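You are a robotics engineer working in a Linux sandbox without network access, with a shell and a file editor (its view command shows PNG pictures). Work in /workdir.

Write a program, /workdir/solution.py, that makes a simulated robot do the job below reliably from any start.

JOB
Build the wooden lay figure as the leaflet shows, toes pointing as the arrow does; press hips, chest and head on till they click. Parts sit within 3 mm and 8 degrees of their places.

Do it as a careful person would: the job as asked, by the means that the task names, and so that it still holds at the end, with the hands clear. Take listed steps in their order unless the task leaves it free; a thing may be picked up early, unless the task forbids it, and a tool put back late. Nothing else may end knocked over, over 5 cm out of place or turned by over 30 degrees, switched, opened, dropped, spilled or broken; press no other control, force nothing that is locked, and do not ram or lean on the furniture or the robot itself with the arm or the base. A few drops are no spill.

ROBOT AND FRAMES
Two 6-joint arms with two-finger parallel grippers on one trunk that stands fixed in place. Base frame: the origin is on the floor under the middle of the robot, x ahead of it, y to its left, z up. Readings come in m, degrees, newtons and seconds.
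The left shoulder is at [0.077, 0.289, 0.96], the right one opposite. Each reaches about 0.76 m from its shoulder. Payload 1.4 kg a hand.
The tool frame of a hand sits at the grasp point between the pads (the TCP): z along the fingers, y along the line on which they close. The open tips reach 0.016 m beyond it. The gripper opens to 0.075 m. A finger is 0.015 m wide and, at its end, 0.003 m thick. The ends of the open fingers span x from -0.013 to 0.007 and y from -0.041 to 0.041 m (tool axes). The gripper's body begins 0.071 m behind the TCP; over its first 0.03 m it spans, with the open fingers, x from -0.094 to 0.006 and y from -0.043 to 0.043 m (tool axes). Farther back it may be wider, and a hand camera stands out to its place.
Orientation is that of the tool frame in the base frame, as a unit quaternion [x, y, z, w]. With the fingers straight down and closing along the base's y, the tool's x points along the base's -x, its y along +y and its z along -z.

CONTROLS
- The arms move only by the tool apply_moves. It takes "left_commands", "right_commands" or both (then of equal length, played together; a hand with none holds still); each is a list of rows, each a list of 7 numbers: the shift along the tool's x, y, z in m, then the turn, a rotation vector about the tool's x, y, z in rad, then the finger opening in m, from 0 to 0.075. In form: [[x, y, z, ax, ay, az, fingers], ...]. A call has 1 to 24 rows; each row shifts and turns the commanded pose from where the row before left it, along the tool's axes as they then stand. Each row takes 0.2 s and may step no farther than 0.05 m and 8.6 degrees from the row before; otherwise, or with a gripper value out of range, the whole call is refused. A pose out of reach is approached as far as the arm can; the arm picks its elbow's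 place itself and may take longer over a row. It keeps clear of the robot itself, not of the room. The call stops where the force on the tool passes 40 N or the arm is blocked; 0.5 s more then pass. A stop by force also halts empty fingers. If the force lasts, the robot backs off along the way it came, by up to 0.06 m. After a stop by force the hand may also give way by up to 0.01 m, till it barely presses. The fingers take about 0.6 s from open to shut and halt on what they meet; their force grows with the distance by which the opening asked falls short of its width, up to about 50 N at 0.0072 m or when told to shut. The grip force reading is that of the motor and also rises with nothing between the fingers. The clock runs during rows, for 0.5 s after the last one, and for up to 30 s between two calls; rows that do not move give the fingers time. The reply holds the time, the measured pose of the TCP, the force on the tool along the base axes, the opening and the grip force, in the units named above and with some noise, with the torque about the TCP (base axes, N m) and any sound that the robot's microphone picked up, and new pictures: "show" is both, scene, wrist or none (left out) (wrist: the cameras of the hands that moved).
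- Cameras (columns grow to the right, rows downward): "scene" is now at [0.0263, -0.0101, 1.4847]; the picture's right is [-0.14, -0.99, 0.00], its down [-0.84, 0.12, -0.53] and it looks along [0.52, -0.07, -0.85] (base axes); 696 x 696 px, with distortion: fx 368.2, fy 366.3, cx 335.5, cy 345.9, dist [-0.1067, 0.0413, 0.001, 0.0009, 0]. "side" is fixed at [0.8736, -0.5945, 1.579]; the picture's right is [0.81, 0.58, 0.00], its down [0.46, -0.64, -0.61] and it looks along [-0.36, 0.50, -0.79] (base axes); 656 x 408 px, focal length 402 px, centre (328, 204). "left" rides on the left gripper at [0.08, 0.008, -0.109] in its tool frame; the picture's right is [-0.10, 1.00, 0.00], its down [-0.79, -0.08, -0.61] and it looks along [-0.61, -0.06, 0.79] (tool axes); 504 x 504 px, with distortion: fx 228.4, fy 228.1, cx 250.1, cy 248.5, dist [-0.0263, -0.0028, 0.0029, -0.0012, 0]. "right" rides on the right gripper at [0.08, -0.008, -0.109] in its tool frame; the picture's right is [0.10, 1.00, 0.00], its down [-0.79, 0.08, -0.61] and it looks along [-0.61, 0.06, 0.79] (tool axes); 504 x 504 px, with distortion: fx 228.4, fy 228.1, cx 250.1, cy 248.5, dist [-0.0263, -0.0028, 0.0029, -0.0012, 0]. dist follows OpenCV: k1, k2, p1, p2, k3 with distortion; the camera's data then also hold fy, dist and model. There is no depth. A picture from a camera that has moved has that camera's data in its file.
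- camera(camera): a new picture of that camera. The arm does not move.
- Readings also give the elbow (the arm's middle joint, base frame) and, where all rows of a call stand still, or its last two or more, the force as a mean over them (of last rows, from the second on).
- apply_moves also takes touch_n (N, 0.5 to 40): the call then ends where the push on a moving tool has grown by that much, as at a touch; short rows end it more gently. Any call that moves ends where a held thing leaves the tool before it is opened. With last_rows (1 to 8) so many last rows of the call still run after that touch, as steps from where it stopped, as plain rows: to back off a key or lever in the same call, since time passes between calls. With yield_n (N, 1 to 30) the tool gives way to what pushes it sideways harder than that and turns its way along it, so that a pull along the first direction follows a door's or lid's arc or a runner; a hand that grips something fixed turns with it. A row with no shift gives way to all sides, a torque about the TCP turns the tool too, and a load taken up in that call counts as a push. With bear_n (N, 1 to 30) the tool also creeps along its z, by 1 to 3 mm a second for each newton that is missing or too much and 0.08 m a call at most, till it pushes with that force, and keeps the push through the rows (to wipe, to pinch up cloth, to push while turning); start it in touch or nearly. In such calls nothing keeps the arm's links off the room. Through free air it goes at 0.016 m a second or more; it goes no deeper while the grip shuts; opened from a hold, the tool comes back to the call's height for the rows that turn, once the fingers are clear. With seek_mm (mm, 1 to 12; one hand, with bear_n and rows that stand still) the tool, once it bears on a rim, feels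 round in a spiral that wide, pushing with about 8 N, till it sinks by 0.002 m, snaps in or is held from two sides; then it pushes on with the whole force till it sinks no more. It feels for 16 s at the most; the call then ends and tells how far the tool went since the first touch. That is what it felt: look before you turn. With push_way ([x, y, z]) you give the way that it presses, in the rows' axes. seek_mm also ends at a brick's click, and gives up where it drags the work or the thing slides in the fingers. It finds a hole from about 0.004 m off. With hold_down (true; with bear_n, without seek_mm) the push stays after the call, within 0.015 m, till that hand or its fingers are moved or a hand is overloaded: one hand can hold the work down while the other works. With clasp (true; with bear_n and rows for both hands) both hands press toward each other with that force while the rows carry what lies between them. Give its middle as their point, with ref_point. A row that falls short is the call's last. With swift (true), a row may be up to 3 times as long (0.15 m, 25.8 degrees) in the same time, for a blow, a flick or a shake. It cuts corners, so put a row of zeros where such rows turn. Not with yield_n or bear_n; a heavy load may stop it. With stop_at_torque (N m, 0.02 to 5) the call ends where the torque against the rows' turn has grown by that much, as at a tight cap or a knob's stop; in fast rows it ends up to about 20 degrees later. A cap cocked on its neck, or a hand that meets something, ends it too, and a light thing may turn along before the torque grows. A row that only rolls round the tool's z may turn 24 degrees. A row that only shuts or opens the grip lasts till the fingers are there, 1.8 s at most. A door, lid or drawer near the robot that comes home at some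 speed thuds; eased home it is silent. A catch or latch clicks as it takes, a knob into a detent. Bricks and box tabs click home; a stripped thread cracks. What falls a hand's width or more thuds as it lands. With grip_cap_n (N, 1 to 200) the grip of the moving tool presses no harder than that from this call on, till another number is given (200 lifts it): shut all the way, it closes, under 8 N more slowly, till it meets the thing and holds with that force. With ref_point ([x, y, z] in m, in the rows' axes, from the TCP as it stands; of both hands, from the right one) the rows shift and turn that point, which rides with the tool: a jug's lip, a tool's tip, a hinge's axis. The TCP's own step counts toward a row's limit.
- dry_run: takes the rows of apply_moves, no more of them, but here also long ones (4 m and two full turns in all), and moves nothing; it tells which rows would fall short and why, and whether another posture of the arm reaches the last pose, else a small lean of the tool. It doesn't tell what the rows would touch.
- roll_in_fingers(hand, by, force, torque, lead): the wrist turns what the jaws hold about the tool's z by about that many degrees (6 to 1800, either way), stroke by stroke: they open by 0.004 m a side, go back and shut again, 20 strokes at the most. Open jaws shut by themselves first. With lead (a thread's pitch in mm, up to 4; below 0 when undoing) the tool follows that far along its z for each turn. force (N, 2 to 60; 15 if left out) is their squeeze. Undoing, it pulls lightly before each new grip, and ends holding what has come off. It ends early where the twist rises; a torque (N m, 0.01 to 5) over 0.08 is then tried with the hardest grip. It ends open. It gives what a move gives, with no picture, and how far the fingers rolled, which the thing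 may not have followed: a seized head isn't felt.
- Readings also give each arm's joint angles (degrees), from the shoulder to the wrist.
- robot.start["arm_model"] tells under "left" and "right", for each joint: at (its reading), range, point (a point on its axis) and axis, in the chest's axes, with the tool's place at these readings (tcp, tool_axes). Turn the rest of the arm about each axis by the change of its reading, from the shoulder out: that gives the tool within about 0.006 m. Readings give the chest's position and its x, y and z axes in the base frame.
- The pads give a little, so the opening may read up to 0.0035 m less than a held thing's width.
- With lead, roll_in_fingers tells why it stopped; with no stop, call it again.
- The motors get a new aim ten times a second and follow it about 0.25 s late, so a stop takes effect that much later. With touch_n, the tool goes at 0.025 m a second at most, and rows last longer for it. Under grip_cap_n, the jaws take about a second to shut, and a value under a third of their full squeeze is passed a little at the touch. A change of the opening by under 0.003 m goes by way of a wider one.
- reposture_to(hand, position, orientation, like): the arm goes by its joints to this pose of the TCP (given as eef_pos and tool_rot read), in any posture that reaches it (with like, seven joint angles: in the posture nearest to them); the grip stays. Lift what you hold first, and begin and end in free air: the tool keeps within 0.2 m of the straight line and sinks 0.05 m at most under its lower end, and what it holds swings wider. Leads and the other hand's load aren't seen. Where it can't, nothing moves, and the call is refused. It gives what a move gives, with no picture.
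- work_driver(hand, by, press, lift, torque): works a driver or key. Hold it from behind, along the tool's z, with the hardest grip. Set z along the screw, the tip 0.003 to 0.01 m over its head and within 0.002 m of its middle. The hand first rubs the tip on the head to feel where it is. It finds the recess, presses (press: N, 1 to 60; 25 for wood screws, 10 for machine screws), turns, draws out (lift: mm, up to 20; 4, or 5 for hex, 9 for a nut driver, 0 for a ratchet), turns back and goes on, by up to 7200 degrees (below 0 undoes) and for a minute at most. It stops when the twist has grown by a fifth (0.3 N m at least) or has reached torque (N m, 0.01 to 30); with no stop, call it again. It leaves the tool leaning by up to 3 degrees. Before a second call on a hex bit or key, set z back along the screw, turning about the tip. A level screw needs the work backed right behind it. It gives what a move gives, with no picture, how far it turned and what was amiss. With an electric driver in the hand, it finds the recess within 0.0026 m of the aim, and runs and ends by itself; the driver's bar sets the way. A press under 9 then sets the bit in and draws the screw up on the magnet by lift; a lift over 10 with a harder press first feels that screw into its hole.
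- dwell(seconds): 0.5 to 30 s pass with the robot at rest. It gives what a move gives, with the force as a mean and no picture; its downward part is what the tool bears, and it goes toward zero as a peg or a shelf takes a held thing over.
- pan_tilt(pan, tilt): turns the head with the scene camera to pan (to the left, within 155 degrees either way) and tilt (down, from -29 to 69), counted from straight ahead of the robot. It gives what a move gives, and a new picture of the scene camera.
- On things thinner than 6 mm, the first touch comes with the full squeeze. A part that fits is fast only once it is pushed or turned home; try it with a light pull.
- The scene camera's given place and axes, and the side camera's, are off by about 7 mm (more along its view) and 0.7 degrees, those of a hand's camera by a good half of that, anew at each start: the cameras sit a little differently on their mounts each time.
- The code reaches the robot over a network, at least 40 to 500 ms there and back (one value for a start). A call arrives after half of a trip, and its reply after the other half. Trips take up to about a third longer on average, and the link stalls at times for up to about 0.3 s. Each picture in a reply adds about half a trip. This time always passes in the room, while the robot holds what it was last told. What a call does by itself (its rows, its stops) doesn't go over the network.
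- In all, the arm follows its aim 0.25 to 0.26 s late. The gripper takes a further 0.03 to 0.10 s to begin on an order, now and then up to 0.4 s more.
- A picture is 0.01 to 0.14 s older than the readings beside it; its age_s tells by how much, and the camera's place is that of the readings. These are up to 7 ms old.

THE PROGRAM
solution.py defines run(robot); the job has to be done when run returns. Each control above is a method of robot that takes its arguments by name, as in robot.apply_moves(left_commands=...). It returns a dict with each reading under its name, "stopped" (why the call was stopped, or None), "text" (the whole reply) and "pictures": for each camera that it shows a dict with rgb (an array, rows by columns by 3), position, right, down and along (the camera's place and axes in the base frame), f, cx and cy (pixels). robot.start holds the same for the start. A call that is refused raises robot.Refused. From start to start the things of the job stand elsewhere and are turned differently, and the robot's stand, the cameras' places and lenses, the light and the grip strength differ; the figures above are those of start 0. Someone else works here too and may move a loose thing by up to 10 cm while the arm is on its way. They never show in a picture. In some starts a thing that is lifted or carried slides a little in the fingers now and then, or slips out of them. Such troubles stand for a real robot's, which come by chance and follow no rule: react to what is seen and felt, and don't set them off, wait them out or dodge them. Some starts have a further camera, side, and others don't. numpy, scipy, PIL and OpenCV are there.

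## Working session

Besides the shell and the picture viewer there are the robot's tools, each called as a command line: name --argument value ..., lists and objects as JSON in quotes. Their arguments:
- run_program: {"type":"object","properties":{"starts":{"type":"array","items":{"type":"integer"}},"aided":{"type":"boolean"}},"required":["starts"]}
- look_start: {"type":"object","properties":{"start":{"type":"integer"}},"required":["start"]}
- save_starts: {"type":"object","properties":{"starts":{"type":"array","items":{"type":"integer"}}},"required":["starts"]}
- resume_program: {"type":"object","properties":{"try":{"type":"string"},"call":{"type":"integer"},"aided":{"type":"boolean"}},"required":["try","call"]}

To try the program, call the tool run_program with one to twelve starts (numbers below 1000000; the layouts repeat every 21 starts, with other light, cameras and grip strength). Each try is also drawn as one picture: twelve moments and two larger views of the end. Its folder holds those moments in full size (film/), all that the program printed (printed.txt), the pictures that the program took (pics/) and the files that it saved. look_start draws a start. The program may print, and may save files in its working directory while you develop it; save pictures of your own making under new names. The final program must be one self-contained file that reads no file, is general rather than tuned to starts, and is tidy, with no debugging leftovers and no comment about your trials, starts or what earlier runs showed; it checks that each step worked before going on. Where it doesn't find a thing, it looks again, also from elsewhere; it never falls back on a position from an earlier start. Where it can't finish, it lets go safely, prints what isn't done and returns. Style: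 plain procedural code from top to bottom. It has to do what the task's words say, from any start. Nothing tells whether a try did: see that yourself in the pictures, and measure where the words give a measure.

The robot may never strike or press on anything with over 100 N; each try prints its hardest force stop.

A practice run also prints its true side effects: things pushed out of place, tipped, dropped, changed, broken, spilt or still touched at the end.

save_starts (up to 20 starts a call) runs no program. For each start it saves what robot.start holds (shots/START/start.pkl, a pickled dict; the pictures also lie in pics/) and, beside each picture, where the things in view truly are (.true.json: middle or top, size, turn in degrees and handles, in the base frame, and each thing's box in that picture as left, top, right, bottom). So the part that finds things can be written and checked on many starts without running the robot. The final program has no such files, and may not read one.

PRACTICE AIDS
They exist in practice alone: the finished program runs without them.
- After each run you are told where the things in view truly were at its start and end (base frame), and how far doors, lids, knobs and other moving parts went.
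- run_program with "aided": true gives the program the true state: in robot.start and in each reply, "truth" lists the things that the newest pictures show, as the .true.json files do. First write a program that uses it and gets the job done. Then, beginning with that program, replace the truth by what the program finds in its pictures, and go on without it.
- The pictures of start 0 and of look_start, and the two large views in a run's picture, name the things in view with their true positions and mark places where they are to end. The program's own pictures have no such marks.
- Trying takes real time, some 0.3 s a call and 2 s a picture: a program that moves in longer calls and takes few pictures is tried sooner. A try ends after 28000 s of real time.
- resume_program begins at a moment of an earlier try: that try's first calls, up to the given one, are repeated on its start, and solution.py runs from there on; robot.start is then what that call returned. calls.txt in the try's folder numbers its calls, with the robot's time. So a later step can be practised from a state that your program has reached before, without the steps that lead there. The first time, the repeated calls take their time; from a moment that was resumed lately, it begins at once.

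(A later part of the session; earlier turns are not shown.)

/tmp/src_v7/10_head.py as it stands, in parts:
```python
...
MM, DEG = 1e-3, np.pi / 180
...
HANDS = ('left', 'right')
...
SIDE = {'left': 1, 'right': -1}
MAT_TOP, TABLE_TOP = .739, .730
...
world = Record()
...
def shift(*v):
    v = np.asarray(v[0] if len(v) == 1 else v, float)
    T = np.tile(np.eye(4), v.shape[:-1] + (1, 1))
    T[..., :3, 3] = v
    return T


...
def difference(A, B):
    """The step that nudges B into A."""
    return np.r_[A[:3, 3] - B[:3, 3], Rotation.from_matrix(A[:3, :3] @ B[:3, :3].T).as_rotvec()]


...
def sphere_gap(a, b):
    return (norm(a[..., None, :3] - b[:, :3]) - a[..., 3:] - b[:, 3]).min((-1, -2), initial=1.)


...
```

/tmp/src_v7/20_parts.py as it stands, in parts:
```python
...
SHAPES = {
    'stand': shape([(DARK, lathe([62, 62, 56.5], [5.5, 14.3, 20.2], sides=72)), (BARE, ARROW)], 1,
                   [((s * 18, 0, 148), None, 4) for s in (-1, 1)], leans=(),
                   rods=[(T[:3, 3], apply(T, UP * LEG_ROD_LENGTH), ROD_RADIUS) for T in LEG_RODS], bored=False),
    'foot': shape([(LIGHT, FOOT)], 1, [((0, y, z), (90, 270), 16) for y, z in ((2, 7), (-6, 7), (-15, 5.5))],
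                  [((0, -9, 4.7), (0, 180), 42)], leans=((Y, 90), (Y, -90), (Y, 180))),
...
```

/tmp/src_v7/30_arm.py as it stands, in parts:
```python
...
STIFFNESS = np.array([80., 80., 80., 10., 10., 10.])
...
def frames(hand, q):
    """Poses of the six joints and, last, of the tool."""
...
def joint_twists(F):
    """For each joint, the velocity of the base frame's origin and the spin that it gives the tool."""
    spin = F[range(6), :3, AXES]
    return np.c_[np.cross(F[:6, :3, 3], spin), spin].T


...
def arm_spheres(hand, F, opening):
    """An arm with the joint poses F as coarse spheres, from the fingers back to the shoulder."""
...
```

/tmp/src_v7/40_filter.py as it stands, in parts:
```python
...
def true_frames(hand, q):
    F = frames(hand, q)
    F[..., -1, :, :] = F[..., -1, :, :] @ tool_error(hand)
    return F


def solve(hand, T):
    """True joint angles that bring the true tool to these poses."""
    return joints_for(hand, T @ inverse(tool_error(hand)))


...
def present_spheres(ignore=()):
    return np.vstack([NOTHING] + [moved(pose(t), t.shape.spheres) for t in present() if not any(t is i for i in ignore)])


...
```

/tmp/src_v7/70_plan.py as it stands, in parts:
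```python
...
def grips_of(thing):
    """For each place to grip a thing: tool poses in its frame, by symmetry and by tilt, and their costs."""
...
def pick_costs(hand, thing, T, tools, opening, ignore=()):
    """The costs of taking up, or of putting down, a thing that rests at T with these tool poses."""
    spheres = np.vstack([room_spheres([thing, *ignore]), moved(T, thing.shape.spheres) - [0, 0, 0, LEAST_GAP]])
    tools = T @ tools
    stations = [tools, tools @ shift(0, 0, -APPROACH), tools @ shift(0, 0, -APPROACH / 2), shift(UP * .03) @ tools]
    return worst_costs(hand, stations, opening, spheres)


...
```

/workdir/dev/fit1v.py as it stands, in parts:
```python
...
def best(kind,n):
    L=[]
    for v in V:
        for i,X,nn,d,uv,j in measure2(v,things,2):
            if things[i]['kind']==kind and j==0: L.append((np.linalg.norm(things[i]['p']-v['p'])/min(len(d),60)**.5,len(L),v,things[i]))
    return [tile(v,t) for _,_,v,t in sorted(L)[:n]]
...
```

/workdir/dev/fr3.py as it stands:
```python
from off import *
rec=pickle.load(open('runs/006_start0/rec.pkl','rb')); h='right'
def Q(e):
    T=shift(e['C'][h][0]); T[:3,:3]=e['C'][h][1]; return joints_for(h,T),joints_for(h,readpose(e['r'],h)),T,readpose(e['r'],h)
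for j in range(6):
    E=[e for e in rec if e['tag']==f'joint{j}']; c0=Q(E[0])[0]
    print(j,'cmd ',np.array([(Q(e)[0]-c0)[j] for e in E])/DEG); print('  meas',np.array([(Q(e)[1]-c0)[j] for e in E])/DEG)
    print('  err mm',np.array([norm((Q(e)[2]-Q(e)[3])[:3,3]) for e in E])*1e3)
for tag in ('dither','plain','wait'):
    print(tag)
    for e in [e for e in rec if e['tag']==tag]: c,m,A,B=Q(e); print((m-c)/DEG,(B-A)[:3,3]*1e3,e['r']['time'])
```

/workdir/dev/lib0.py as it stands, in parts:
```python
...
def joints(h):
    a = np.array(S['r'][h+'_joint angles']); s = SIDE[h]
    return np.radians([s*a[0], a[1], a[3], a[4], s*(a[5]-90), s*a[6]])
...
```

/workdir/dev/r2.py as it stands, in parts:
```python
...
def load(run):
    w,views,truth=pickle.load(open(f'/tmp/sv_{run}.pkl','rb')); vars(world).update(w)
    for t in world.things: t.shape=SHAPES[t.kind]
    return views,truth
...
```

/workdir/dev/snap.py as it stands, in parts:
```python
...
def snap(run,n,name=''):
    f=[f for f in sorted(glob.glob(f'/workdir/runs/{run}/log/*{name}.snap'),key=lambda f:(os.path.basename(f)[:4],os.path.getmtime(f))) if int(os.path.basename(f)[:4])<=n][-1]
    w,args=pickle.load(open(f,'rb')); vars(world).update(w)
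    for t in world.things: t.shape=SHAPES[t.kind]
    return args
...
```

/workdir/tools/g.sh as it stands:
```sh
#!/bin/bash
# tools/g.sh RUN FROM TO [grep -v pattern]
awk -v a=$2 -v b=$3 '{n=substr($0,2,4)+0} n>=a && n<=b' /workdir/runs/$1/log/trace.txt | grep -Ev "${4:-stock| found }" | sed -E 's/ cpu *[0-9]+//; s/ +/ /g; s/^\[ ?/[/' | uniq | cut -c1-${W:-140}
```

View /workdir/view/a.png

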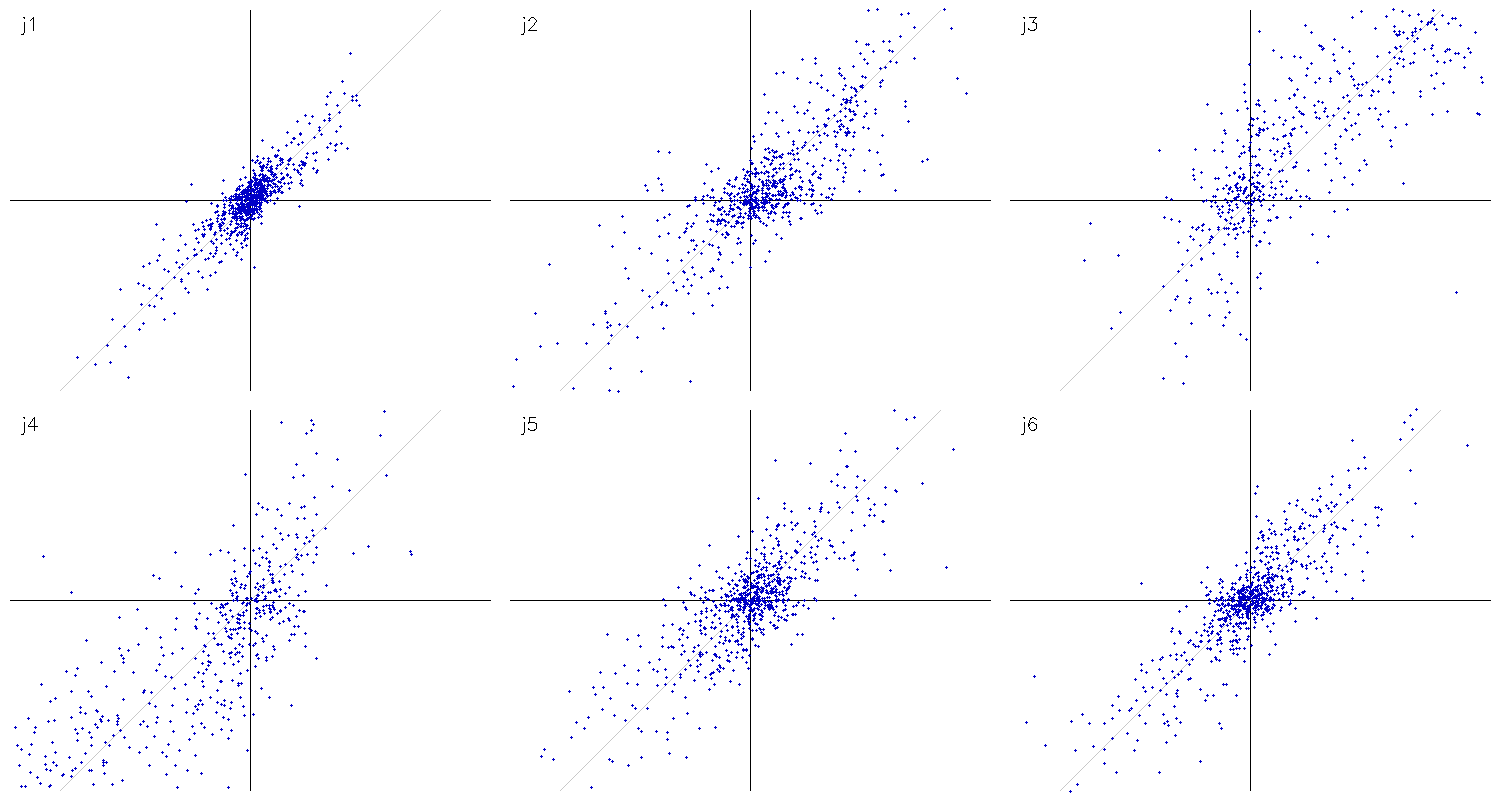

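```bash
cd /tmp/rp; cat > f.py <<'E'
import sys,re; sys.path.insert(0,'/workdir/dev')
from snap import *
D=pickle.load(open('/tmp/rp/joints.pkl','rb'))
run,h=sys.argv[1],sys.argv[2]; a,b=int(sys.argv[3]),int(sys.argv[4])
for n,hh,path,c,q,t,F,op in D[run]:
    if hh==h and a<=n<=b:
        name,kw,e=pickle.load(open(f'/workdir/runs/{run}/log/{n:04d}.pkl','rb'))
        C,Q=frames(h,c)[-1],frames(h,q)[-1]; d=difference(Q,C)
        if path is not None or name!='apply_moves': print(n,name[:5],0 if path is None else len(path),f'{t:.1f}',np.round(C[:3,3]*1e3,1),'err',np.round(d[:3]*1e3,1),np.round(d[3:]/DEG,1),F)
E
OMP_NUM_THREADS=1 python f.py 028_start14 right 545 600 | cut -c1-130; python - <<'E'
import pickle
name,kw,e=pickle.load(open('/workdir/runs/028_start14/log/0582.pkl','rb')); print(kw); print(e['text'])
E
```

```text
545 apply 8 1232.0 [ 409.9 -146.5 1115.1] err [-0.1 -2.5 -1. ] [0.1 0.1 0.6] [1.0, -0.2, 1.7]
546 apply 9 1234.5 [ 409.6 -140.5 1108.2] err [-0.3 -1.7 -1.5] [ 0.4 -0.1  0.3] [0.3, 0.9, 1.3]
547 apply 1 1235.3 [ 409.6 -140.5 1108.2] err [-0.3 -1.7 -1.5] [ 0.4 -0.1  0.3] [0.7, -0.3, 1.1]
548 apply 7 1238.0 [ 409.1 -137.5 1103.6] err [-0.5 -1.7 -0.1] [ 0.5 -0.2  0.1] [0.3, -1.2, 0.1]
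549 apply 4 1239.5 [ 409.4 -137.7 1102.8] err [-0.7 -2.1  0.3] [ 0.3 -0.3 -0.2] [-0.3, -0.6, 0.1]
550 apply 7 1241.5 [ 409.5 -135.8 1099.2] err [-1.8 -1.4  0.9] [ 0.4 -0.4  0.2] [0.3, -0.3, 0.6]
551 apply 7 1243.5 [ 409.3 -133.7 1095.3] err [-0.8 -1.4  1. ] [ 0.2 -0.5  0.2] [-0.3, 0.2, 1.2]
552 apply 7 1245.6 [ 409.2 -131.7 1091.4] err [-0.9 -1.4  0.8] [ 0.1 -0.5  0.4] [0.4, -0.5, 0.7]
553 apply 1 1246.6 [ 409.2 -131.7 1091.4] err [-0.9 -1.4  0.8] [ 0.1 -0.5  0.4] [-0.9, -0.4, 1.1]
554 apply 7 1249.3 [ 409.  -128.7 1086.5] err [-0.3 -1.8  1.8] [ 0.1 -0.4  0.3] [1.1, -0.2, 1.1]
555 apply 8 1251.6 [ 408.8 -125.8 1081. ] err [-0.3 -2.1  1.1] [-0.  -0.3  0.3] [0.3, -0.4, 1.0]
556 apply 1 1252.6 [ 408.8 -125.8 1081. ] err [-0.4 -1.8  0.1] [ 0.2 -0.2  0.3] [1.3, -0.1, 0.3]
557 apply 11 1255.5 [ 381.1 -141.1 1106.9] err [ 0.1  0.2 -3.9] [ 0.2  0.  -0. ] [-0.1, 0.6, -3.7]
558 apply 1 1256.3 [ 381.1 -141.1 1106.9] err [ 0.2  0.2 -4.1] [ 0.2  0.  -0. ] [0.5, 0.3, 1.1]
560 apply 16 1265.2 [ 411.5 -474.4  799.9] err [ 4.2 -0.8 -0.3] [ 0.1 -0.3  0. ] [1.3, -0.2, 0.9]
561 apply 1 1266.0 [ 411.5 -474.4  799.9] err [ 4.3 -0.7 -0.2] [ 0.1 -0.1  0. ] [0.6, 0.9, 0.7]
562 apply 10 1268.9 [ 433.4 -471.   784.4] err [ 1.6  0.4 -1.3] [ 0.4 -0.3  0.5] [-1.4, 0.2, 0.0]
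563 apply 8 1271.1 [ 444.2 -466.   779.8] err [ 1.8  0.9 -1. ] [ 0.  -0.4  0.4] [-1.0, 0.1, 0.8]
564 apply 1 1272.0 [ 444.2 -466.   779.8] err [ 1.8  0.9 -0.9] [ 0.  -0.4  0.4] [-0.9, 0.1, -0.2]
565 apply 9 1274.6 [ 452.5 -463.5  771.7] err [ 2.4  2.2 -0.8] [ 0.1 -0.5  0. ] [-1.3, 0.5, 1.3]
566 apply 5 1276.3 [ 452.7 -464.4  772.6] err [ 4.2  1.2 -0.2] [ 0.1 -0.7  0.2] [0.3, 0.0, -0.3]
567 apply 5 1277.9 [ 451.1 -464.1  771.8] err [ 4.8 -0.   0.3] [ 0.2 -0.8 -0. ] [2.3, 0.1, 0.3]
568 apply 5 1279.5 [ 449.9 -463.2  771.1] err [4.7 0.3 0. ] [ 0.4 -0.6 -0. ] [-0.7, 0.1, 0.5]
569 apply 1 1281.6 [ 449.9 -463.2  771.1] err [ 4.3 -0.4 -0.2] [ 0.  -0.6  0.2] [0.7, 1.6, -2.6]
570 apply 1 1282.8 [ 449.9 -463.2  771.1] err [ 4.3  0.6 -0.6] [ 0.  -0.6  0.2] [0.5, 0.1, 1.2]
571 apply 10 1285.5 [ 449.6 -462.8  800.6] err [ 2.3  1.3 -4.3] [ 0.5 -0.3  0. ] [0.0, -0.5, -0.7]
572 apply 1 1286.3 [ 449.6 -462.8  800.6] err [ 2.3  1.4 -4.4] [ 0.5 -0.3  0. ] [-0.7, -0.7, -0.9]
573 apply 22 1291.6 [ 402.8   59.4 1124.3] err [-1.5  0.2  2.1] [ 0.3 -0.4  0.4] [0.6, 2.6, 2.6]
575 apply 1 1295.8 [ 402.8   59.4 1124.3] err [-1.8  0.7  1.7] [ 0.3 -0.4  0.4] [-0.7, 0.0, -1.0]
576 apply 7 1298.5 [ 402.7   62.1 1120.9] err [-0.6 -0.7 -1.8] [-0.3 -0.3  0.4] [0.9, 0.9, 1.3]
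577 apply 8 1300.8 [ 403.6   60.1 1112.4] err [-1.5  0.4 -2.7] [-0.3 -0.5  0.5] [1.2, 1.8, 0.5]
578 apply 1 1301.6 [ 403.6   60.1 1112.4] err [-1.5  0.3 -2.7] [-0.3 -0.5  0.5] [1.2, 2.1, 0.7]
579 apply 7 1304.5 [ 404.8   56.  1109.8] err [-1.9  1.6 -2.4] [-0.1 -0.6  0.5] [1.3, 2.3, 1.1]
580 apply 5 1306.2 [ 405.1   55.5 1108.9] err [-2.9  0.3 -2.6] [-0.1 -0.5  0.5] [-0.7, -0.3, -1.9]
581 apply 5 1307.8 [ 405.6   55.6 1107.3] err [-3.  -0.3 -0.1] [ 0.2 -0.7  0.5] [-0.8, -1.5, -1.2]
582 apply 6 1309.6 [ 405.6   55.7 1104. ] err [-2.7 -0.   1.7] [ 0.3 -0.6  0.4] [2.5, 6.1, 4.7]
583 apply 7 1311.7 [ 406.1   53.6 1098.7] err [-1.3  2.4  3.2] [ 0.6 -0.9  0.3] [0.4, 1.2, 3.0]
584 apply 7 1313.7 [ 406.    51.3 1093.9] err [-1.5  0.1 -1.2] [-0.2 -0.3 -0.1] [0.8, 2.9, 1.5]
585 apply 1 1314.6 [ 406.    51.3 1093.9] err [-1.5  0.1 -1.3] [-0.2 -0.3 -0.1] [0.6, 1.9, 1.3]
586 apply 9 1317.8 [ 406.    46.1 1084.8] err [-1.9  1.2 -1.7] [-0.2 -0.3  0.2] [0.2, 2.1, 1.5]
587 apply 1 1318.7 [ 406.    46.1 1084.8] err [-1.5  1.  -2. ] [-0.  -0.1  0.3] [0.6, 1.2, -0.1]
588 apply 11 1321.5 [ 375.6   41.2 1108.5] err [-0.1 -1.2 -2.8] [-0.1 -0.2  0.2] [0.4, -0.6, -1.1]
589 apply 1 1322.4 [ 375.6   41.2 1108.5] err [-0.2 -1.2 -2.8] [-0.1 -0.2  0.2] [-0.4, -0.5, -0.8]
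591 apply 11 1332.3 [370.5 -36.  926.4] err [-0.5  0.5  2.8] [ 0.5 -0.6  0.3] [-0.3, 1.0, 2.4]
592 apply 1 1333.2 [370.5 -36.  926.4] err [-0.6  0.6  2.9] [ 0.5 -0.7  0.1] [0.4, 0.5, 0.1]
593 apply 1 1334.0 [370.5 -36.  926.4] err [-0.6  0.6  2.9] [ 0.5 -0.6  0.3] [0.0, -0.4, 0.3]
594 apply 12 1337.3 [389.2 -37.9 913.1] err [0.  2.1 2.6] [ 0.6 -0.5  0.4] [0.0, -0.2, 2.0]
595 apply 1 1338.2 [389.2 -37.9 913.1] err [0.4 1.6 2.7] [ 0.7 -0.5  0.3] [1.0, 0.5, -0.1]
596 apply 10 1341.2 [402.3 -39.5 905.7] err [-1.2 -1.1  0. ] [ 0.4 -0.3  0.3] [-1.1, -1.2, 1.2]
597 apply 1 1343.1 [402.3 -39.5 905.7] err [-0.4  0.4  1.9] [ 0.6 -0.5  0.5] [-0.2, -0.3, -0.2]
598 apply 6 1344.9 [403.1 -38.  907.2] err [-0.7 -1.   0.3] [ 0.2 -0.4  0.3] [-0.4, 2.5, 0.7]
599 apply 8 1347.2 [400.7 -40.  901.3] err [1.3 1.6 4.9] [ 1.1 -1.2  0.1] [-2.7, -1.0, 1.2]
600 apply 6 1349.0 [403.1 -37.2 906.3] err [-1.1 -1.1 -0.1] [ 0.5 -0.2  0.1] [-2.6, -2.4, 0.4]
{'right_commands': [[0.0002, 0.0001, 0.0001, 0.0, 0.0006, -0.0003, 0.0], [0.0003, 0.0003, 0.0004, 0.0, 0.0016, -0.0008, 0.0], [0.0005, 0.0004, 0.0006, 0.0, 0.002, -0.001, 0.0], [0.0005, 0.0003, 0.0005, 0.0, 0.0021, -0.0011, 0.0], [0.0003, 0.0003, 0.0004, 0.0, 0.0016, -0.0008, 0.0], [0.0002, 0.0001, 0.0002, 0.0001, 0.0006, -0.0003, 0.0]]}
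time: 1309.6
left_eef_pos: [0.2682, 0.1983, 1.0943]
left_tool_rot: [0.392, 0.786, -0.21, 0.43]
left_contact_force: [-1.5, 0.2, -0.7]
left_ft_torque: [0.0, 0.02, 0.03]
left_opening: 0.0751
left_finger_force: 0.0
left_joint angles: [4.2, -38.4, 0.0, 117.3, 55.3, 51.1, -31.9]
left_elbow: [-0.083, 0.3108, 1.1649]
right_eef_pos: [0.4029, 0.0557, 1.1057]
right_tool_rot: [-0.362, 0.83, -0.087, 0.415]
right_contact_force: [2.5, 6.1, 4.7]
right_ft_torque: [-0.07, 0.09, -0.04]
right_opening: 0.0141
right_finger_force: 6.4
right_joint angles: [56.8, 30.5, 0.0, 47.7, 61.5, 123.0, -2.7]
right_elbow: [0.1438, -0.1727, 1.1882]
right joints allow a turn about the tool's z of: [120.0, -110.0]
chest position: [-0.0, -0.0001, 0.9599]
chest axes: [[1.0, 0.0, 0.0], [0.0, 1.0, 0.0], [0.0, 0.0, 1.0]]
head pan, tilt: [-5.1, 54.9]
```

```bash
cd /tmp/rp; cat > f.py <<'E'
import sys,re; sys.path.insert(0,'/workdir/dev')
from snap import *
D=pickle.load(open('/tmp/rp/joints.pkl','rb'))
run,h=sys.argv[1],sys.argv[2]; a,b=int(sys.argv[3]),int(sys.argv[4])
for n,hh,path,c,q,t,F,op in D[run]:
    if hh==h and a<=n<=b and path is not None:
        name,kw,e=pickle.load(open(f'/workdir/runs/{run}/log/{n:04d}.pkl','rb'))
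        a_,s=np.array(e[h+'_joint angles']),-SIDE[h]; qj=np.array([s*a_[0],a_[1],a_[3],a_[4],s*(a_[5]-90),s*a_[6]])
        Fr=frames(h,q); tw=joint_twists(Fr); f=np.array(F); tau=f@tw[:3]+(np.cross(Fr[-1,:3,3],f)+e[h+'_ft_torque'])@tw[3:]
        print(n,len(path),'cmd',np.round(c/DEG,2),'err',np.round(qj-c/DEG,2),'ik-read',np.round(q/DEG-qj,1)[1:4],'tau/K',np.round(tau/STIFFNESS/DEG,2))
E
OMP_NUM_THREADS=1 python f.py 028_start14 right 573 588 | cut -c1-190; OMP_NUM_THREADS=1 python f.py 028_start14 right 543 556 | cut -c1-190
```

```text
573 22 cmd [57.1  35.74 34.28 69.63 32.45 -5.14] err [ 0.2  -1.14  1.72 -1.23 -0.05 -0.36] ik-read [-0.2  0.3 -0.2] tau/K [ 0.48 -0.57 -0.68 -4.26 -0.84  0.25]
575 1 cmd [57.1  35.74 34.28 69.63 32.45 -5.14] err [ 0.2  -1.14  1.72 -1.23 -0.05 -0.36] ik-read [-0.2  0.4 -0.2] tau/K [ 0.17  0.3   0.25  1.11 -0.61  0.2 ]
576 7 cmd [57.25 33.69 39.13 65.86 33.04 -2.73] err [ 0.15 -1.39  3.07 -1.96  0.16 -0.57] ik-read [ 0.  -0.1  0.1] tau/K [ 0.   -0.31 -0.38 -2.27  0.21 -0.1 ]
577 8 cmd [56.94 32.31 43.28 63.62 32.72 -2.56] err [ 0.36 -1.41  3.32 -2.22  0.48 -0.44] ik-read [ 0.1 -0.1  0.1] tau/K [ 0.12  0.08 -0.22 -2.48 -0.36 -0.04]
578 1 cmd [56.94 32.31 43.28 63.62 32.72 -2.56] err [ 0.36 -1.41  3.32 -2.22  0.48 -0.44] ik-read [ 0.  -0.1  0. ] tau/K [ 0.22  0.02 -0.3  -3.04 -0.74  0.07]
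579 7 cmd [56.54 31.29 45.49 62.61 32.7  -2.38] err [ 0.36 -1.29  3.11 -2.31  0.3  -0.42] ik-read [ 0.  -0.1  0.1] tau/K [ 0.22 -0.09 -0.42 -3.55 -0.5   0.19]
580 5 cmd [56.48 31.39 45.45 62.76 32.66 -2.45] err [ 0.42 -1.79  3.95 -2.56  0.34 -0.45] ik-read [ 0.1 -0.2  0.1] tau/K [ 0.13  0.57  0.49  1.85 -0.97  0.05]
581 5 cmd [56.44 31.73 45.16 63.01 32.66 -2.48] err [ 0.36 -2.03  3.84 -2.61  0.34 -0.42] ik-read [-0.1  0.  -0. ] tau/K [-0.18  0.21  0.37  2.45  0.19  0.18]
582 6 cmd [56.44 32.06 45.21 63.21 32.69 -2.41] err [ 0.36 -1.56  2.49 -1.71  0.31 -0.29] ik-read [0. 0. 0.] tau/K [ 0.83 -0.81 -1.42 -9.24 -1.32  0.18]
583 7 cmd [56.24 30.1  49.86 60.07 32.55 -2.76] err [ 0.36 -0.6   0.74 -1.17  0.45 -0.14] ik-read [-0.1  0.3 -0.2] tau/K [ 0.2  -0.89 -0.81 -3.22  0.39 -0.11]
584 7 cmd [56.08 28.62 53.42 57.81 32.42 -3.  ] err [ 0.32 -0.42  1.08 -0.61  0.58  0.  ] ik-read [-0.   0.1 -0.1] tau/K [ 0.5  -0.23 -0.57 -4.04 -1.16  0.43]
585 1 cmd [56.08 28.62 53.42 57.81 32.42 -3.  ] err [ 0.32 -0.42  1.08 -0.61  0.58  0.  ] ik-read [-0.   0.1 -0.1] tau/K [ 0.3  -0.26 -0.46 -2.91 -0.32  0.16]
586 9 cmd [55.84 24.48 62.71 50.84 32.67 -3.45] err [ 0.36 -0.28  1.09 -0.84  0.33 -0.05] ik-read [-0.1 -0.1  0.1] tau/K [ 0.46 -0.3  -0.5  -2.67 -0.8   0.07]
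587 1 cmd [55.84 24.48 62.71 50.84 32.67 -3.45] err [ 0.26 -0.38  1.09 -0.84  0.13 -0.05] ik-read [ 0.  0. -0.] tau/K [ 0.17  0.15 -0.09 -1.36 -0.61 -0.07]
588 11 cmd [58.98 21.9  60.21 57.79 34.53 -0.56] err [-0.08 -0.9   2.09 -1.49 -0.03 -0.44] ik-read [ 0.1 -0.1  0.1] tau/K [-0.23  0.3   0.28  0.91  0.04  0.02]
544 1 cmd [16.29 -8.54 94.07 43.71 -9.32 24.93] err [-0.49 -0.36  0.73 -0.51 -0.38 -0.33] ik-read [ 0.1 -0.   0. ] tau/K [-0.09 -0.29 -0.52 -2.43  0.11  0.34]
545 8 cmd [17.18 -9.04 96.13 41.51 -8.42 25.84] err [-0.68 -0.06  0.27 -0.01 -1.08 -0.74] ik-read [ 0. -0.  0.] tau/K [-0.15 -0.31 -0.53 -2.23  0.29  0.12]
546 9 cmd [18.56 -9.14 97.82 39.88 -6.97 26.95] err [-0.56 -0.36  0.68 -0.48 -0.83 -0.35] ik-read [ 0.   0.1 -0.1] tau/K [ 0.21 -0.25 -0.4  -1.59 -0.82  0.11]
547 1 cmd [18.56 -9.14 97.82 39.88 -6.97 26.95] err [-0.46 -0.36  0.68 -0.48 -0.83 -0.35] ik-read [ 0.   0.1 -0.1] tau/K [-0.14 -0.21 -0.35 -1.5   0.26  0.04]
548 7 cmd [19.15 -9.02 98.59 39.26 -6.6  27.06] err [-0.55 -0.48  0.71 -0.56 -0.8  -0.16] ik-read [-0. -0.  0.] tau/K [-0.33 -0.05 -0.03 -0.08  1.17 -0.35]
549 4 cmd [19.1  -8.88 98.55 39.33 -6.67 26.89] err [-0.5  -0.62  0.75 -0.53 -0.43 -0.09] ik-read [-0. -0.  0.] tau/K [-0.1  -0.07  0.01  0.41  0.06  0.05]
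550 7 cmd [19.33 -8.8  99.27 38.63 -6.71 27.01] err [-0.33 -0.7   0.73 -0.43 -0.49 -0.21] ik-read [-0.1  0.  -0. ] tau/K [-0.11 -0.11 -0.17 -0.56  0.3   0.01]
551 7 cmd [ 19.75  -8.9  100.28  37.67  -6.39  27.28] err [-0.35 -0.6   0.62 -0.47 -0.51 -0.38] ik-read [ 0. -0. -0.] tau/K [ 0.11 -0.3  -0.3  -0.65 -0.78  0.22]
552 7 cmd [ 20.14  -8.97 101.26  36.72  -6.09  27.54] err [-0.34 -0.53  0.54 -0.42 -0.51 -0.44] ik-read [-0.1  0.1 -0.1] tau/K [-0.18 -0.16 -0.22 -0.84  0.58 -0.05]
553 1 cmd [ 20.14  -8.97 101.26  36.72  -6.09  27.54] err [-0.34 -0.53  0.54 -0.42 -0.51 -0.44] ik-read [-0.1  0.1 -0.1] tau/K [ 0.02 -0.36 -0.21  0.17 -0.35  0.  ]
554 7 cmd [ 20.72  -9.12 102.62  35.29  -5.64  27.87] err [-0.42 -0.38  0.08  0.01 -0.46 -0.47] ik-read [-0.   0.1 -0.2] tau/K [-0.16 -0.19 -0.4  -1.91  0.47 -0.12]
555 8 cmd [ 21.28  -9.15 103.95  33.96  -5.2   28.25] err [-0.38 -0.35  0.15 -0.06 -0.5  -0.55] ik-read [-0.  0. -0.] tau/K [-0.11 -0.23 -0.29 -0.89  0.16 -0.11]
556 1 cmd [ 21.28  -9.15 103.95  33.96  -5.2   28.25] err [-0.48 -0.35  0.45 -0.36 -0.7  -0.45] ik-read [-0.  0.  0.] tau/K [-0.18  0.03 -0.2  -1.41  0.85 -0.32]
```

```bash
cd /workdir; OMP_NUM_THREADS=1 python dev/fr3.py 2>&1 | cut -c1-200 | head -50; cat dev/x4.py | head -30; cat tools/build.py
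```

```text
0 cmd  [ 0.    0.12  0.24  0.36  0.48  0.6   0.48  0.36  0.24  0.12 -0.   -0.12 -0.24 -0.36 -0.48]
  meas [-0.17  0.01  0.18  0.19  0.39  0.44  0.44  0.34  0.28  0.13  0.07 -0.03 -0.21 -0.35 -0.35]
  err mm [3.77 2.93 2.61 2.71 2.31 2.33 1.95 1.9  1.7  1.78 2.05 1.65 1.36 1.09 1.79]
1 cmd  [ 0.    0.12  0.24  0.36  0.48  0.6   0.48  0.36  0.24  0.12 -0.   -0.12 -0.24 -0.36 -0.48]
  meas [-0.13 -0.22 -0.17  0.26  0.26  0.27  0.27  0.37  0.42  0.43  0.18  0.21  0.04  0.04 -0.13]
  err mm [1.98 2.5  2.89 2.27 2.64 2.86 2.01 1.32 0.86 0.82 2.99 3.05 2.89 3.87 3.4 ]
2 cmd  [ 0.    0.12  0.24  0.36  0.48  0.6   0.48  0.36  0.24  0.12  0.   -0.12 -0.24 -0.36 -0.48]
  meas [ 0.14  0.14  0.33  0.31  0.33  0.62  0.62  0.34  0.16  0.14  0.09  0.06 -0.34 -0.82 -0.63]
  err mm [2.33 1.88 1.72 0.92 0.64 1.31 2.03 2.08 1.2  1.58 1.29 1.81 0.86 0.82 1.2 ]
3 cmd  [ 0.    0.35  0.7   1.05  1.4   1.75  1.4   1.05  0.7   0.35  0.   -0.35 -0.7  -1.05 -1.4 ]
  meas [ 0.03  0.17  0.15  1.24  0.98  1.95  1.51  1.56  0.8   0.88  0.07 -0.43 -0.24 -1.01 -0.83]
  err mm [1.58 1.77 1.3  1.37 0.73 1.31 1.21 2.22 1.38 1.69 1.43 0.76 1.81 1.47 2.32]
4 cmd  [ 0.    0.35  0.7   1.05  1.4   1.75  1.4   1.05  0.7   0.35  0.   -0.35 -0.7  -1.05 -1.4 ]
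  meas [-0.39  0.23  0.14  0.87  0.98  1.33  1.18  1.41  1.2   0.64 -0.12 -0.18 -0.59 -0.57 -1.15]
  err mm [1.7  2.37 2.05 1.99 1.86 1.53 0.99 1.01 1.46 0.68 1.3  0.84 0.45 0.89 0.61]
5 cmd  [ 0.   0.5  1.   1.5  2.   2.5  2.   1.5  1.   0.5  0.  -0.5 -1.  -1.5 -2. ]
  meas [-0.16  0.37  0.6   1.15  1.81  2.2   2.23  1.65  1.32  0.68  0.4  -0.02 -0.48 -1.04 -1.81]
  err mm [1.53 0.71 0.68 0.69 0.6  2.34 2.51 2.13 2.14 1.31 0.9  1.11 1.54 1.27 0.81]
dither
[ 0.04  0.03  0.08 -0.13 -0.02 -0.01] [-0.02  0.43 -0.44] 105.4
[ 0.01  0.17 -0.04  0.05 -0.01  0.1 ] [-0.02  0.18 -1.2 ] 108.9
[ 0.2  -0.09  0.28 -0.02  0.06 -0.01] [-1.66  0.61 -1.1 ] 112.3
[0.05 0.04 0.13 0.27 0.03 0.08] [-1.4  -0.53 -1.71] 115.8
[ 0.22  0.01  0.   -0.02  0.02  0.23] [-1.1   1.58 -0.06] 119.2
[ 0.12 -0.16  0.04 -0.04  0.14  0.14] [-0.52  0.52  1.1 ] 122.6
[ 0.02 -0.2   0.1  -0.06 -0.21 -0.1 ] [-0.63  0.36  1.03] 126.1
[ 0.06 -0.04 -0.06 -0.06  0.02 -0.21] [0.13 0.51 0.9 ] 129.5
plain
[-0.   -0.27 -0.51  0.7   0.31  0.02] [-0.03 -1.2   3.99] 130.6
[ 0.33  0.86 -0.83  0.59  0.55  0.34] [ 0.45  1.94 -2.53] 131.6
[ 0.05  0.33 -0.75  0.4  -0.11 -0.04] [0.86 1.49 1.5 ] 132.6
[ 0.05 -0.23  0.04  0.47  0.27 -0.01] [-1.27 -1.56  0.59] 133.7
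[ 0.15 -0.04  0.2  -0.32  0.1  -0.33] [-0.12  0.77 -0.29] 134.7
[-0.02 -0.31  0.16  0.12 -0.2   0.1 ] [-1.27 -0.33  1.17] 135.8
[ 0.14  0.28 -0.17 -0.22  0.16 -0.08] [ 0.99  1.44 -0.66] 136.8
[-0.34 -0.42  0.16  0.34 -0.53  0.04] [-0.97 -2.24  1.54] 137.8
wait
[-0.33 -0.26 -0.03  0.19 -0.32  0.08] [ 0.43 -1.84  1.84] 139.2
[-0.32 -0.27  0.01  0.16 -0.31  0.09] [ 0.33 -1.84  1.74] 140.7
def survey(): pass
def place_stand(): pass
def build():
    h = 'right'; T0 = shift(.50, -.14, 1.12) @ aimed(20 * DEG, 45 * DEG); way = np.array([0, .47, -.88]); out = {}
    def series(name, n, rows, step, dither=0, still=0, period=2, poll=False):
        play(h, [solve(h, shift(-way * .01) @ T0)] * 4); s = -.01; res = []
        for i in range(n):
            Q = solve(h, np.array([shift(way * (s + step * (k + 1) / rows)) @ T0 for k in range(rows)])); s += step
            sg = np.resize([1, -1] if period == 2 else [1, 1, -1, -1], rows)[:, None] * np.r_[np.ones(max(rows - 2, 0)), .5, 0][:rows, None]
            play(h, list(Q + sg * dither * np.array([.4, 1, -1, -1, .7, .6]) * DEG) + [Q[-1]] * still)
            r = np.r_[(world.aim[h] - world.joints[h]) / DEG, (pose(h)[:3, 3] - (shift(way * s) @ T0)[:3, 3]) * 1e3, world.reply[h + '_contact_force']]
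            if poll:
                play(h, [Q[-1]]); r = np.r_[r, (world.aim[h] - world.joints[h]) / DEG]
            trace(name, r)
    series('A', 12, 2, .003, poll=True)
    series('B', 12, 8, .003)
    series('C', 8, 20, .004)
    series('D', 12, 8, .003, .4)
    series('E', 12, 8, .003, .8)
    series('F', 12, 8, .003, .3, period=4)
    series('G', 10, 8, .008)
import glob,sys,re
src=''.join(open(f).read() for f in sorted(glob.glob('/workdir/src/*.py'))).rstrip()+'\n'
open('/workdir/dev/core.py','w').write(src+'\n\ndef trace(*a): print(*a)\ndef trace_low(*a): pass\n')
open('/workdir/dev/full.py','w').write(src+open('/workdir/dev/hooks.py').read())
if 'dev' in sys.argv: open('/workdir/solution.py','w').write(src+open('/workdir/dev/hooks.py').read()+''.join(open(f).read() for f in sys.argv[2:]))
if 'final' in sys.argv: open('/workdir/solution.py','w').write(re.sub(r'(?m)^ *trace\w*\(.*\)\n','',src))
```

```bash
cd /workdir; W=120 tools/g.sh 028_start14 694 790 "stock| found " | awk '/press [0-9]+ /{k++; if(k%3) next} {print}' | head -70; cat tools/resume.py
```

```text
[694 1577s] fit l+r hand 39/1.00 stand 39/1.00 hips 27/1.00 chest 86/1.00 head 65/1.00
[694 1577s] seated hand [-0.87 -0.4 ]
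[694 1577s] press hips seat [0.407, -0.037, 0.889]
[694 1577s] press with left [ 0.07 270. 65. 8.93]
[698 1587s] fit l stand 17/1.00 hips 44/1.00 chest 59/0.98 head 14/1.00
[700 1592s] fit l stand 17/1.00 hips 45/0.98 chest 55/0.96 head 0/0.00
[705 1603s] press 2 [ 0.33 0.36 -1.99] [-0.43 -0.27 0. ] [-1.5, 0.3, 2.6]
[708 1610s] press 5 [-0.06 0.13 -3.14] [-0.61 -0.5 0. ] [-0.8, 0.3, 6.5]
[711 1616s] press 8 [-0.24 -0.29 -4.2 ] [-0.04 -0.08 0. ] [-1.4, 0.9, 9.4]
[716 1627s] fit l stand 23/1.00 hips 42/1.00 chest 60/1.00 head 0/0.00
[716 1627s] press hips seat [0.405, -0.037, 0.889]
[716 1627s] press with right [ 0.07 270. 65. 9.78]
[720 1638s] fit r stand 14/1.00 hips 43/1.00 chest 63/0.98 head 22/1.00
[722 1642s] fit r stand 11/1.00 hips 44/1.00 chest 62/0.94 head 0/0.00
[726 1651s] press 1 [ 0.15 0.25 -0.28] [ 0.1 -0.25 0. ] [-1.8, 0.6, 2.6]
[729 1658s] press 4 [-0.33 0.65 -1.25] [-0. -0.95 0. ] [-1.0, -0.5, 5.2]
[732 1664s] press 7 [-0.58 1.08 -2.11] [ 0.8 -2.45 0. ] [-2.6, -0.5, 6.3]
[738 1677s] fit r stand 15/1.00 hips 43/0.98 chest 60/0.97 head 14/1.00
[738 1677s] press hips seat [0.405, -0.037, 0.889]
[738 1677s] press with right [ 0.07 270. 65. 13.42]
[741 1680s] fit r stand 15/1.00 hips 43/0.98 chest 59/0.95 head 16/1.00
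[743 1684s] fit r stand 13/1.00 hips 44/1.00 chest 58/0.93 head 0/0.00
[746 1691s] press 0 [0. 0. 0.] [0. 0. 0.] [-1.2, -1.1, 0.2]
[749 1698s] press 3 [-0.24 0.21 -0.86] [-0.15 0.17 0. ] [-1.7, -1.3, 3.8]
[752 1705s] press 6 [-0.43 0.5 -2.04] [ 0.46 -0.5 0. ] [-2.0, -0.5, 5.7]
[755 1711s] press 9 [-0.7 0.69 -3.1 ] [ 1.51 -1.52 0. ] [-2.8, -0.3, 11.0]
[759 1719s] fit r stand 16/1.00 hips 43/0.98 chest 63/0.97 head 10/1.00
[759 1719s] press hips seat [0.405, -0.036, 0.889]
[759 1719s] press with left [ 0.07 270. 65. 14.72]
[763 1730s] fit l stand 21/1.00 hips 43/1.00 chest 59/1.00 head 10/1.00
[765 1735s] fit l stand 16/1.00 hips 45/1.00 chest 55/0.96 head 0/0.00
[770 1746s] press 2 [ 0.16 -0.05 -1.58] [-0.28 0.09 0. ] [-0.6, -0.9, 2.9]
[773 1752s] press 5 [-0.57 -0.9 -3.02] [-0.59 0.22 0. ] [-0.6, 0.7, 6.8]
[776 1759s] press 8 [-0.52 -0.44 -4. ] [-0.08 1.26 0. ] [-0.7, 0.3, 8.4]
[781 1769s] fit l stand 23/1.00 hips 42/1.00 chest 59/0.98 head 0/0.00
[781 1769s] press chest seat [0.412, -0.038, 0.933]
[781 1769s] press with right [ 0.04 270. 30. 4.91]
[785 1782s] fit r stand 31/1.00 hips 31/1.00 chest 60/0.93 head 39/1.00
[787 1787s] fit r stand 28/1.00 hips 32/0.97 chest 66/0.94 head 54/1.00
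[790 1794s] press 1 [ 1.95 0.47 -0.33] [-1.04 0.19 0. ] [2.7, 2.0, 2.9]
# python tools/resume.py RUN SNAP [extra.py]: builds a dev solution.py that goes on from a snapshot
import sys,glob,base64,zlib,subprocess,os
f=sorted(glob.glob(f'/workdir/runs/{sys.argv[1]}/log/{sys.argv[2]}*.snap'))[0]; n=int(os.path.basename(f)[:4]); name=os.path.basename(f)[5:-5]
open('/tmp/resume_extra.py','w').write(f'''
import base64 as _b64, zlib as _zl
def set_up(robot):
    w, args = _pk.loads(_zl.decompress(_b64.b64decode({base64.b64encode(zlib.compress(open(f,'rb').read()))!r})))
    vars(world).update(w); world.robot = robot; world.reply = robot.start; _D.n = {n}
    for t in world.things: t.shape = SHAPES[t.kind]
    if 'upgrade' in globals(): upgrade()
    _D.first = ({name!r}, args)
_recover = recover
def recover(thorough):
    first, _D.first = _D.first, None
    if not first or first[0] in ('recover', 'take_stock', 'survey'): return _recover(thorough)
    if first[0] not in ('pick', 'add_part', 'place_stand', 'inspect', 'press'): globals()[first[0]](*first[1])
''')
subprocess.run(['python','/workdir/tools/build.py','dev']+sys.argv[3:]+['/tmp/resume_extra.py']); print('call',n,name)
```

```bash
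cd /workdir; W=130 tools/g.sh 028_start12 548 660 "stock| found | fit |miss" | head -60; ls runs/028_start12/log/*seat.snap | tail -7; head -3 runs/028_start12/calls.txt; sed -n 576,582p runs/028_start12/calls.txt | cut -c1-150
```

```text
[551 1413s] pick upper arm@[0.563, 0.068, 0.739] lean0 left cost 0.7 tilt 45
[562 1446s] thread upper arm@[0.562, 0.067, 0.761] lean2 upper arm seat [0.426, 0.033, 0.984]
[569 1465s] aim [-0.38 -0.17 4.75] [ 0. -0. 0.]
[570 1467s] lower [88.17 -0.25 0.09 88.51] [1.4, -1.1, 1.1]
[571 1469s] lower [83.58 -0.75 0.32 84.29] [0.9, -0.8, 0.0]
[572 1472s] lower [79. 0.08 0.21 79.57] [0.8, -0.4, 0.1]
[573 1472s] mouth [ 0.25 0. -8.54]
[573 1472s] seat upper arm@[0.427, 0.071, 1.054] lean28 upper arm seat [0.426, 0.034, 0.983] 
[574 1476s] lower [73.23 -0.4 0.62 74.34] [1.0, -0.3, 0.8]
[575 1478s] lower [67. -0.34 0.35 68.24] [1.4, 0.7, 0.4]
[578 1483s] seated upper arm [-0.66 0. ]
[578 1483s] pick upper arm@[0.431, -0.243, 0.739] lean0 right cost 0.8 tilt 30
[589 1514s] thread upper arm@[0.43, -0.243, 0.765] lean1 upper arm seat [0.425, -0.04, 0.983]
[596 1532s] aim [ 0.43 -0.01 3.91] [0. 0. 0.]
[597 1535s] lower [87.61 0.69 0.39 87.84] [0.2, 0.0, 0.2]
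[598 1537s] lower [83.3 0.24 -0.23 84.04] [0.9, -0.2, 0.2]
[599 1539s] lower [79. 0.49 -0.15 79.48] [1.6, 0.0, 2.3]
[600 1540s] mouth [ 0.51 -0.21 -8.02]
[600 1540s] seat upper arm@[0.424, -0.078, 1.054] lean28 upper arm seat [0.425, -0.04, 0.983] 
[601 1543s] lower [73.49 0.89 0.23 74.93] [0.4, -0.4, 2.0]
[602 1546s] lower [67. 0.21 0.38 67.33] [-0.5, -0.2, 0.5]
[605 1551s] seated upper arm [-0.31 -0. ]
[605 1551s] pick forearm@[0.451, -0.377, 0.73] lean0 right cost 1.0 tilt 30
[616 1581s] thread forearm@[0.45, -0.377, 0.756] lean2 forearm seat [0.425, -0.061, 1.02]
[623 1602s] aim [ 0.16 -0.15 3. ] [0. 0. 0.]
[624 1604s] lower [45. 0.16 0.12 45.15] [1.5, -0.7, 0.9]
[625 1606s] lower [41. 0.39 -0.32 41.52] [0.6, 0.2, 0.2]
[626 1608s] lower [37. 0.74 -0.14 37.84] [1.9, -0.2, 1.6]
[627 1610s] mouth [ 0.67 -0.06 -8.09]
[627 1610s] seat forearm@[0.424, -0.078, 1.054] lean28 forearm seat [0.424, -0.061, 1.02] 
[628 1613s] lower [28.4 0.48 0.01 29.31] [1.8, -0.2, 0.7]
[631 1618s] seated forearm [-0.82 -0. ]
[631 1618s] pick forearm@[0.414, -0.353, 0.741] lean101 right cost 3.1 tilt 105
[642 1647s] thread forearm@[0.415, -0.352, 0.766] lean96 forearm seat [0.427, 0.052, 1.021]
[650 1670s] aim [0.34 0.68 4.02] [0. 0. 0.]
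[651 1673s] lower [45.68 -1.09 -0.15 45.75] [-0.2, 0.1, 0.1]
[652 1675s] lower [41.34 -0.69 0.21 42.14] [0.5, 0.6, 0.3]
[653 1677s] lower [37. -0.46 -0.3 38.1 ] [0.7, 0.9, -0.2]
[654 1678s] mouth [ 0.37 -0.2 -8.05]
[654 1678s] seat forearm@[0.427, 0.071, 1.055] lean27 forearm seat [0.427, 0.053, 1.021] 
[655 1682s] lower [28.4 -0.39 -0.53 28.9 ] [0.9, 1.5, 1.0]
[658 1687s] seated forearm [-1.41 0. ]
[658 1687s] pick hand@[0.536, -0.299, 0.738] lean0 right cost 2.0 tilt 38
runs/028_start12/log/0481_seat.snap
runs/028_start12/log/0521_seat.snap
runs/028_start12/log/0573_seat.snap
runs/028_start12/log/0600_seat.snap
runs/028_start12/log/0627_seat.snap
runs/028_start12/log/0654_seat.snap
runs/028_start12/log/0681_seat.snap
1 1.0 s reposture_to
2 2.0 s reposture_to
3 4.8 s apply_moves
576 1478.8 s apply_moves
577 1481.9 s apply_moves
578 1483.0 s apply_moves
579 1487.9 s apply_moves
580 1494.2 s apply_moves
581 1495.3 s apply_moves
582 1498.8 s apply_moves
```

```bash
cd /tmp/rp; cat > g.py <<'E'
import sys; sys.path.insert(0,'/workdir/dev')
from snap import *
snap('028_start12',690,'pick')
t=[t for t in world.things if t.state=='loose' and t.kind=='hand'][0]
t.kind='forearm'; t.shape=SHAPES['forearm']
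fig=present_spheres([t])
g=grips_of(t)[0]
ys=np.arange(-.24,.25,.04)
print('    ',' '.join(f'{y:7.2f}' for y in ys))
for x in np.arange(.24,.62,.03):
    row=[]
    for y in ys:
        T=shift(x,y,MAT_TOP); best=[]
        for h in HANDS:
            c=pick_costs(h,t,T,g.holds,g.opening)+g.cost
            ok=np.isfinite(c)
            if not ok.any(): best.append((9.9,0)); continue
            q=solve(h,(T@g.holds)[ok]); F=true_frames(h,q)
            gap=sphere_gap(arm_spheres(h,F,g.opening),fig[::3])
            k=(c[ok]+3*np.exp(-gap/.03)).argmin(); best.append((c[ok][k],gap[k]))
        row.append(f'{min(max(b[0] for b in best),9.9):3.1f}/{min(b[1] for b in best)*100:3.0f}')
    print(f'{x:.2f}',' '.join(row))
E
OMP_NUM_THREADS=1 python g.py; cd /workdir; ls runs/028_start19/ runs/028_start19/film | head -30
```

```text
       -0.24   -0.20   -0.16   -0.12   -0.08   -0.04    0.00    0.04    0.08    0.12    0.16    0.20    0.24
0.24 0.4/ 14 0.5/ 12 0.5/ 10 0.4/  7 0.4/  8 0.4/  8 0.3/  8 0.4/  8 0.4/  8 0.4/  8 0.5/ 11 0.4/ 12 0.4/ 14
0.27 0.4/ 13 0.4/ 12 0.4/ 10 0.5/  9 0.4/  7 0.4/  6 0.4/  6 0.4/  6 0.4/  7 0.5/  9 0.4/ 10 0.4/ 12 0.4/ 14
0.30 0.5/ 13 0.5/ 10 0.6/ 10 0.7/  7 0.6/  5 0.6/  4 0.5/  4 0.6/  5 0.6/  6 0.6/  7 0.6/  9 0.5/ 11 0.5/ 14
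0.33 0.5/ 11 0.5/ 10 0.6/  8 0.7/  6 0.8/  4 0.7/  2 0.6/  1 0.8/  2 0.8/  4 0.7/  6 0.5/  8 0.5/ 10 0.5/ 12
0.36 0.5/ 11 0.5/  8 0.6/  6 0.7/  4 0.9/  2 1.7/  0 9.9/  0 1.2/  1 0.8/  2 0.7/  4 0.5/  7 0.5/  9 0.5/ 12
0.39 0.6/ 11 0.5/  8 0.6/  6 0.7/  3 1.3/  1 9.9/  0 9.9/  0 9.9/  0 1.0/  1 0.7/  3 0.6/  6 0.5/  8 0.5/ 10
0.42 0.9/  5 0.6/  7 0.6/  5 0.7/  2 9.9/  0 9.9/  0 9.9/  0 9.9/  0 2.7/ -0 0.7/  3 0.5/  5 0.6/  8 0.6/  7
0.45 0.9/  7 0.6/  5 0.7/  5 0.8/  3 9.9/  0 9.9/  0 9.9/  0 9.9/  0 3.0/  0 0.8/  3 0.6/  5 0.8/  7 0.9/  8
0.48 1.5/  5 1.0/  5 0.8/  4 0.7/  2 2.1/  0 9.9/  0 9.9/  0 9.9/  0 0.9/  0 0.7/  3 1.0/  5 1.0/  6 1.4/  6
0.51 3.1/  2 3.0/  4 1.7/  2 2.1/  2 3.9/  1 2.2/  0 2.8/  0 9.9/  0 2.8/  1 1.8/  2 1.4/  3 1.6/  4 2.4/  2
0.54 9.9/  0 9.9/  0 4.9/  2 9.9/  0 9.9/  0 2.8/  1 1.0/  2 9.9/  0 9.9/  0 9.9/  0 4.0/  2 9.9/  0 9.9/  0
0.57 9.9/  0 9.9/  0 9.9/  0 9.9/  0 9.9/  0 1.5/  2 0.8/  3 4.7/  2 9.9/  0 9.9/  0 9.9/  0 9.9/  0 9.9/  0
0.60 9.9/  0 9.9/  0 9.9/  0 9.9/  0 9.9/  0 1.1/  2 1.0/  3 9.9/  0 9.9/  0 9.9/  0 9.9/  0 9.9/  0 9.9/  0
runs/028_start19/:
calls.txt
film
film.png
log
pics
printed.txt
solution.py

runs/028_start19/film:
00_0s.png
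01_41s.png
02_121s.png
03_213s.png
04_334s.png
05_518s.png
06_793s.png
07_982s.png
08_1173s.png
09_1373s.png
10_1635s.png
11_1910s.png
```

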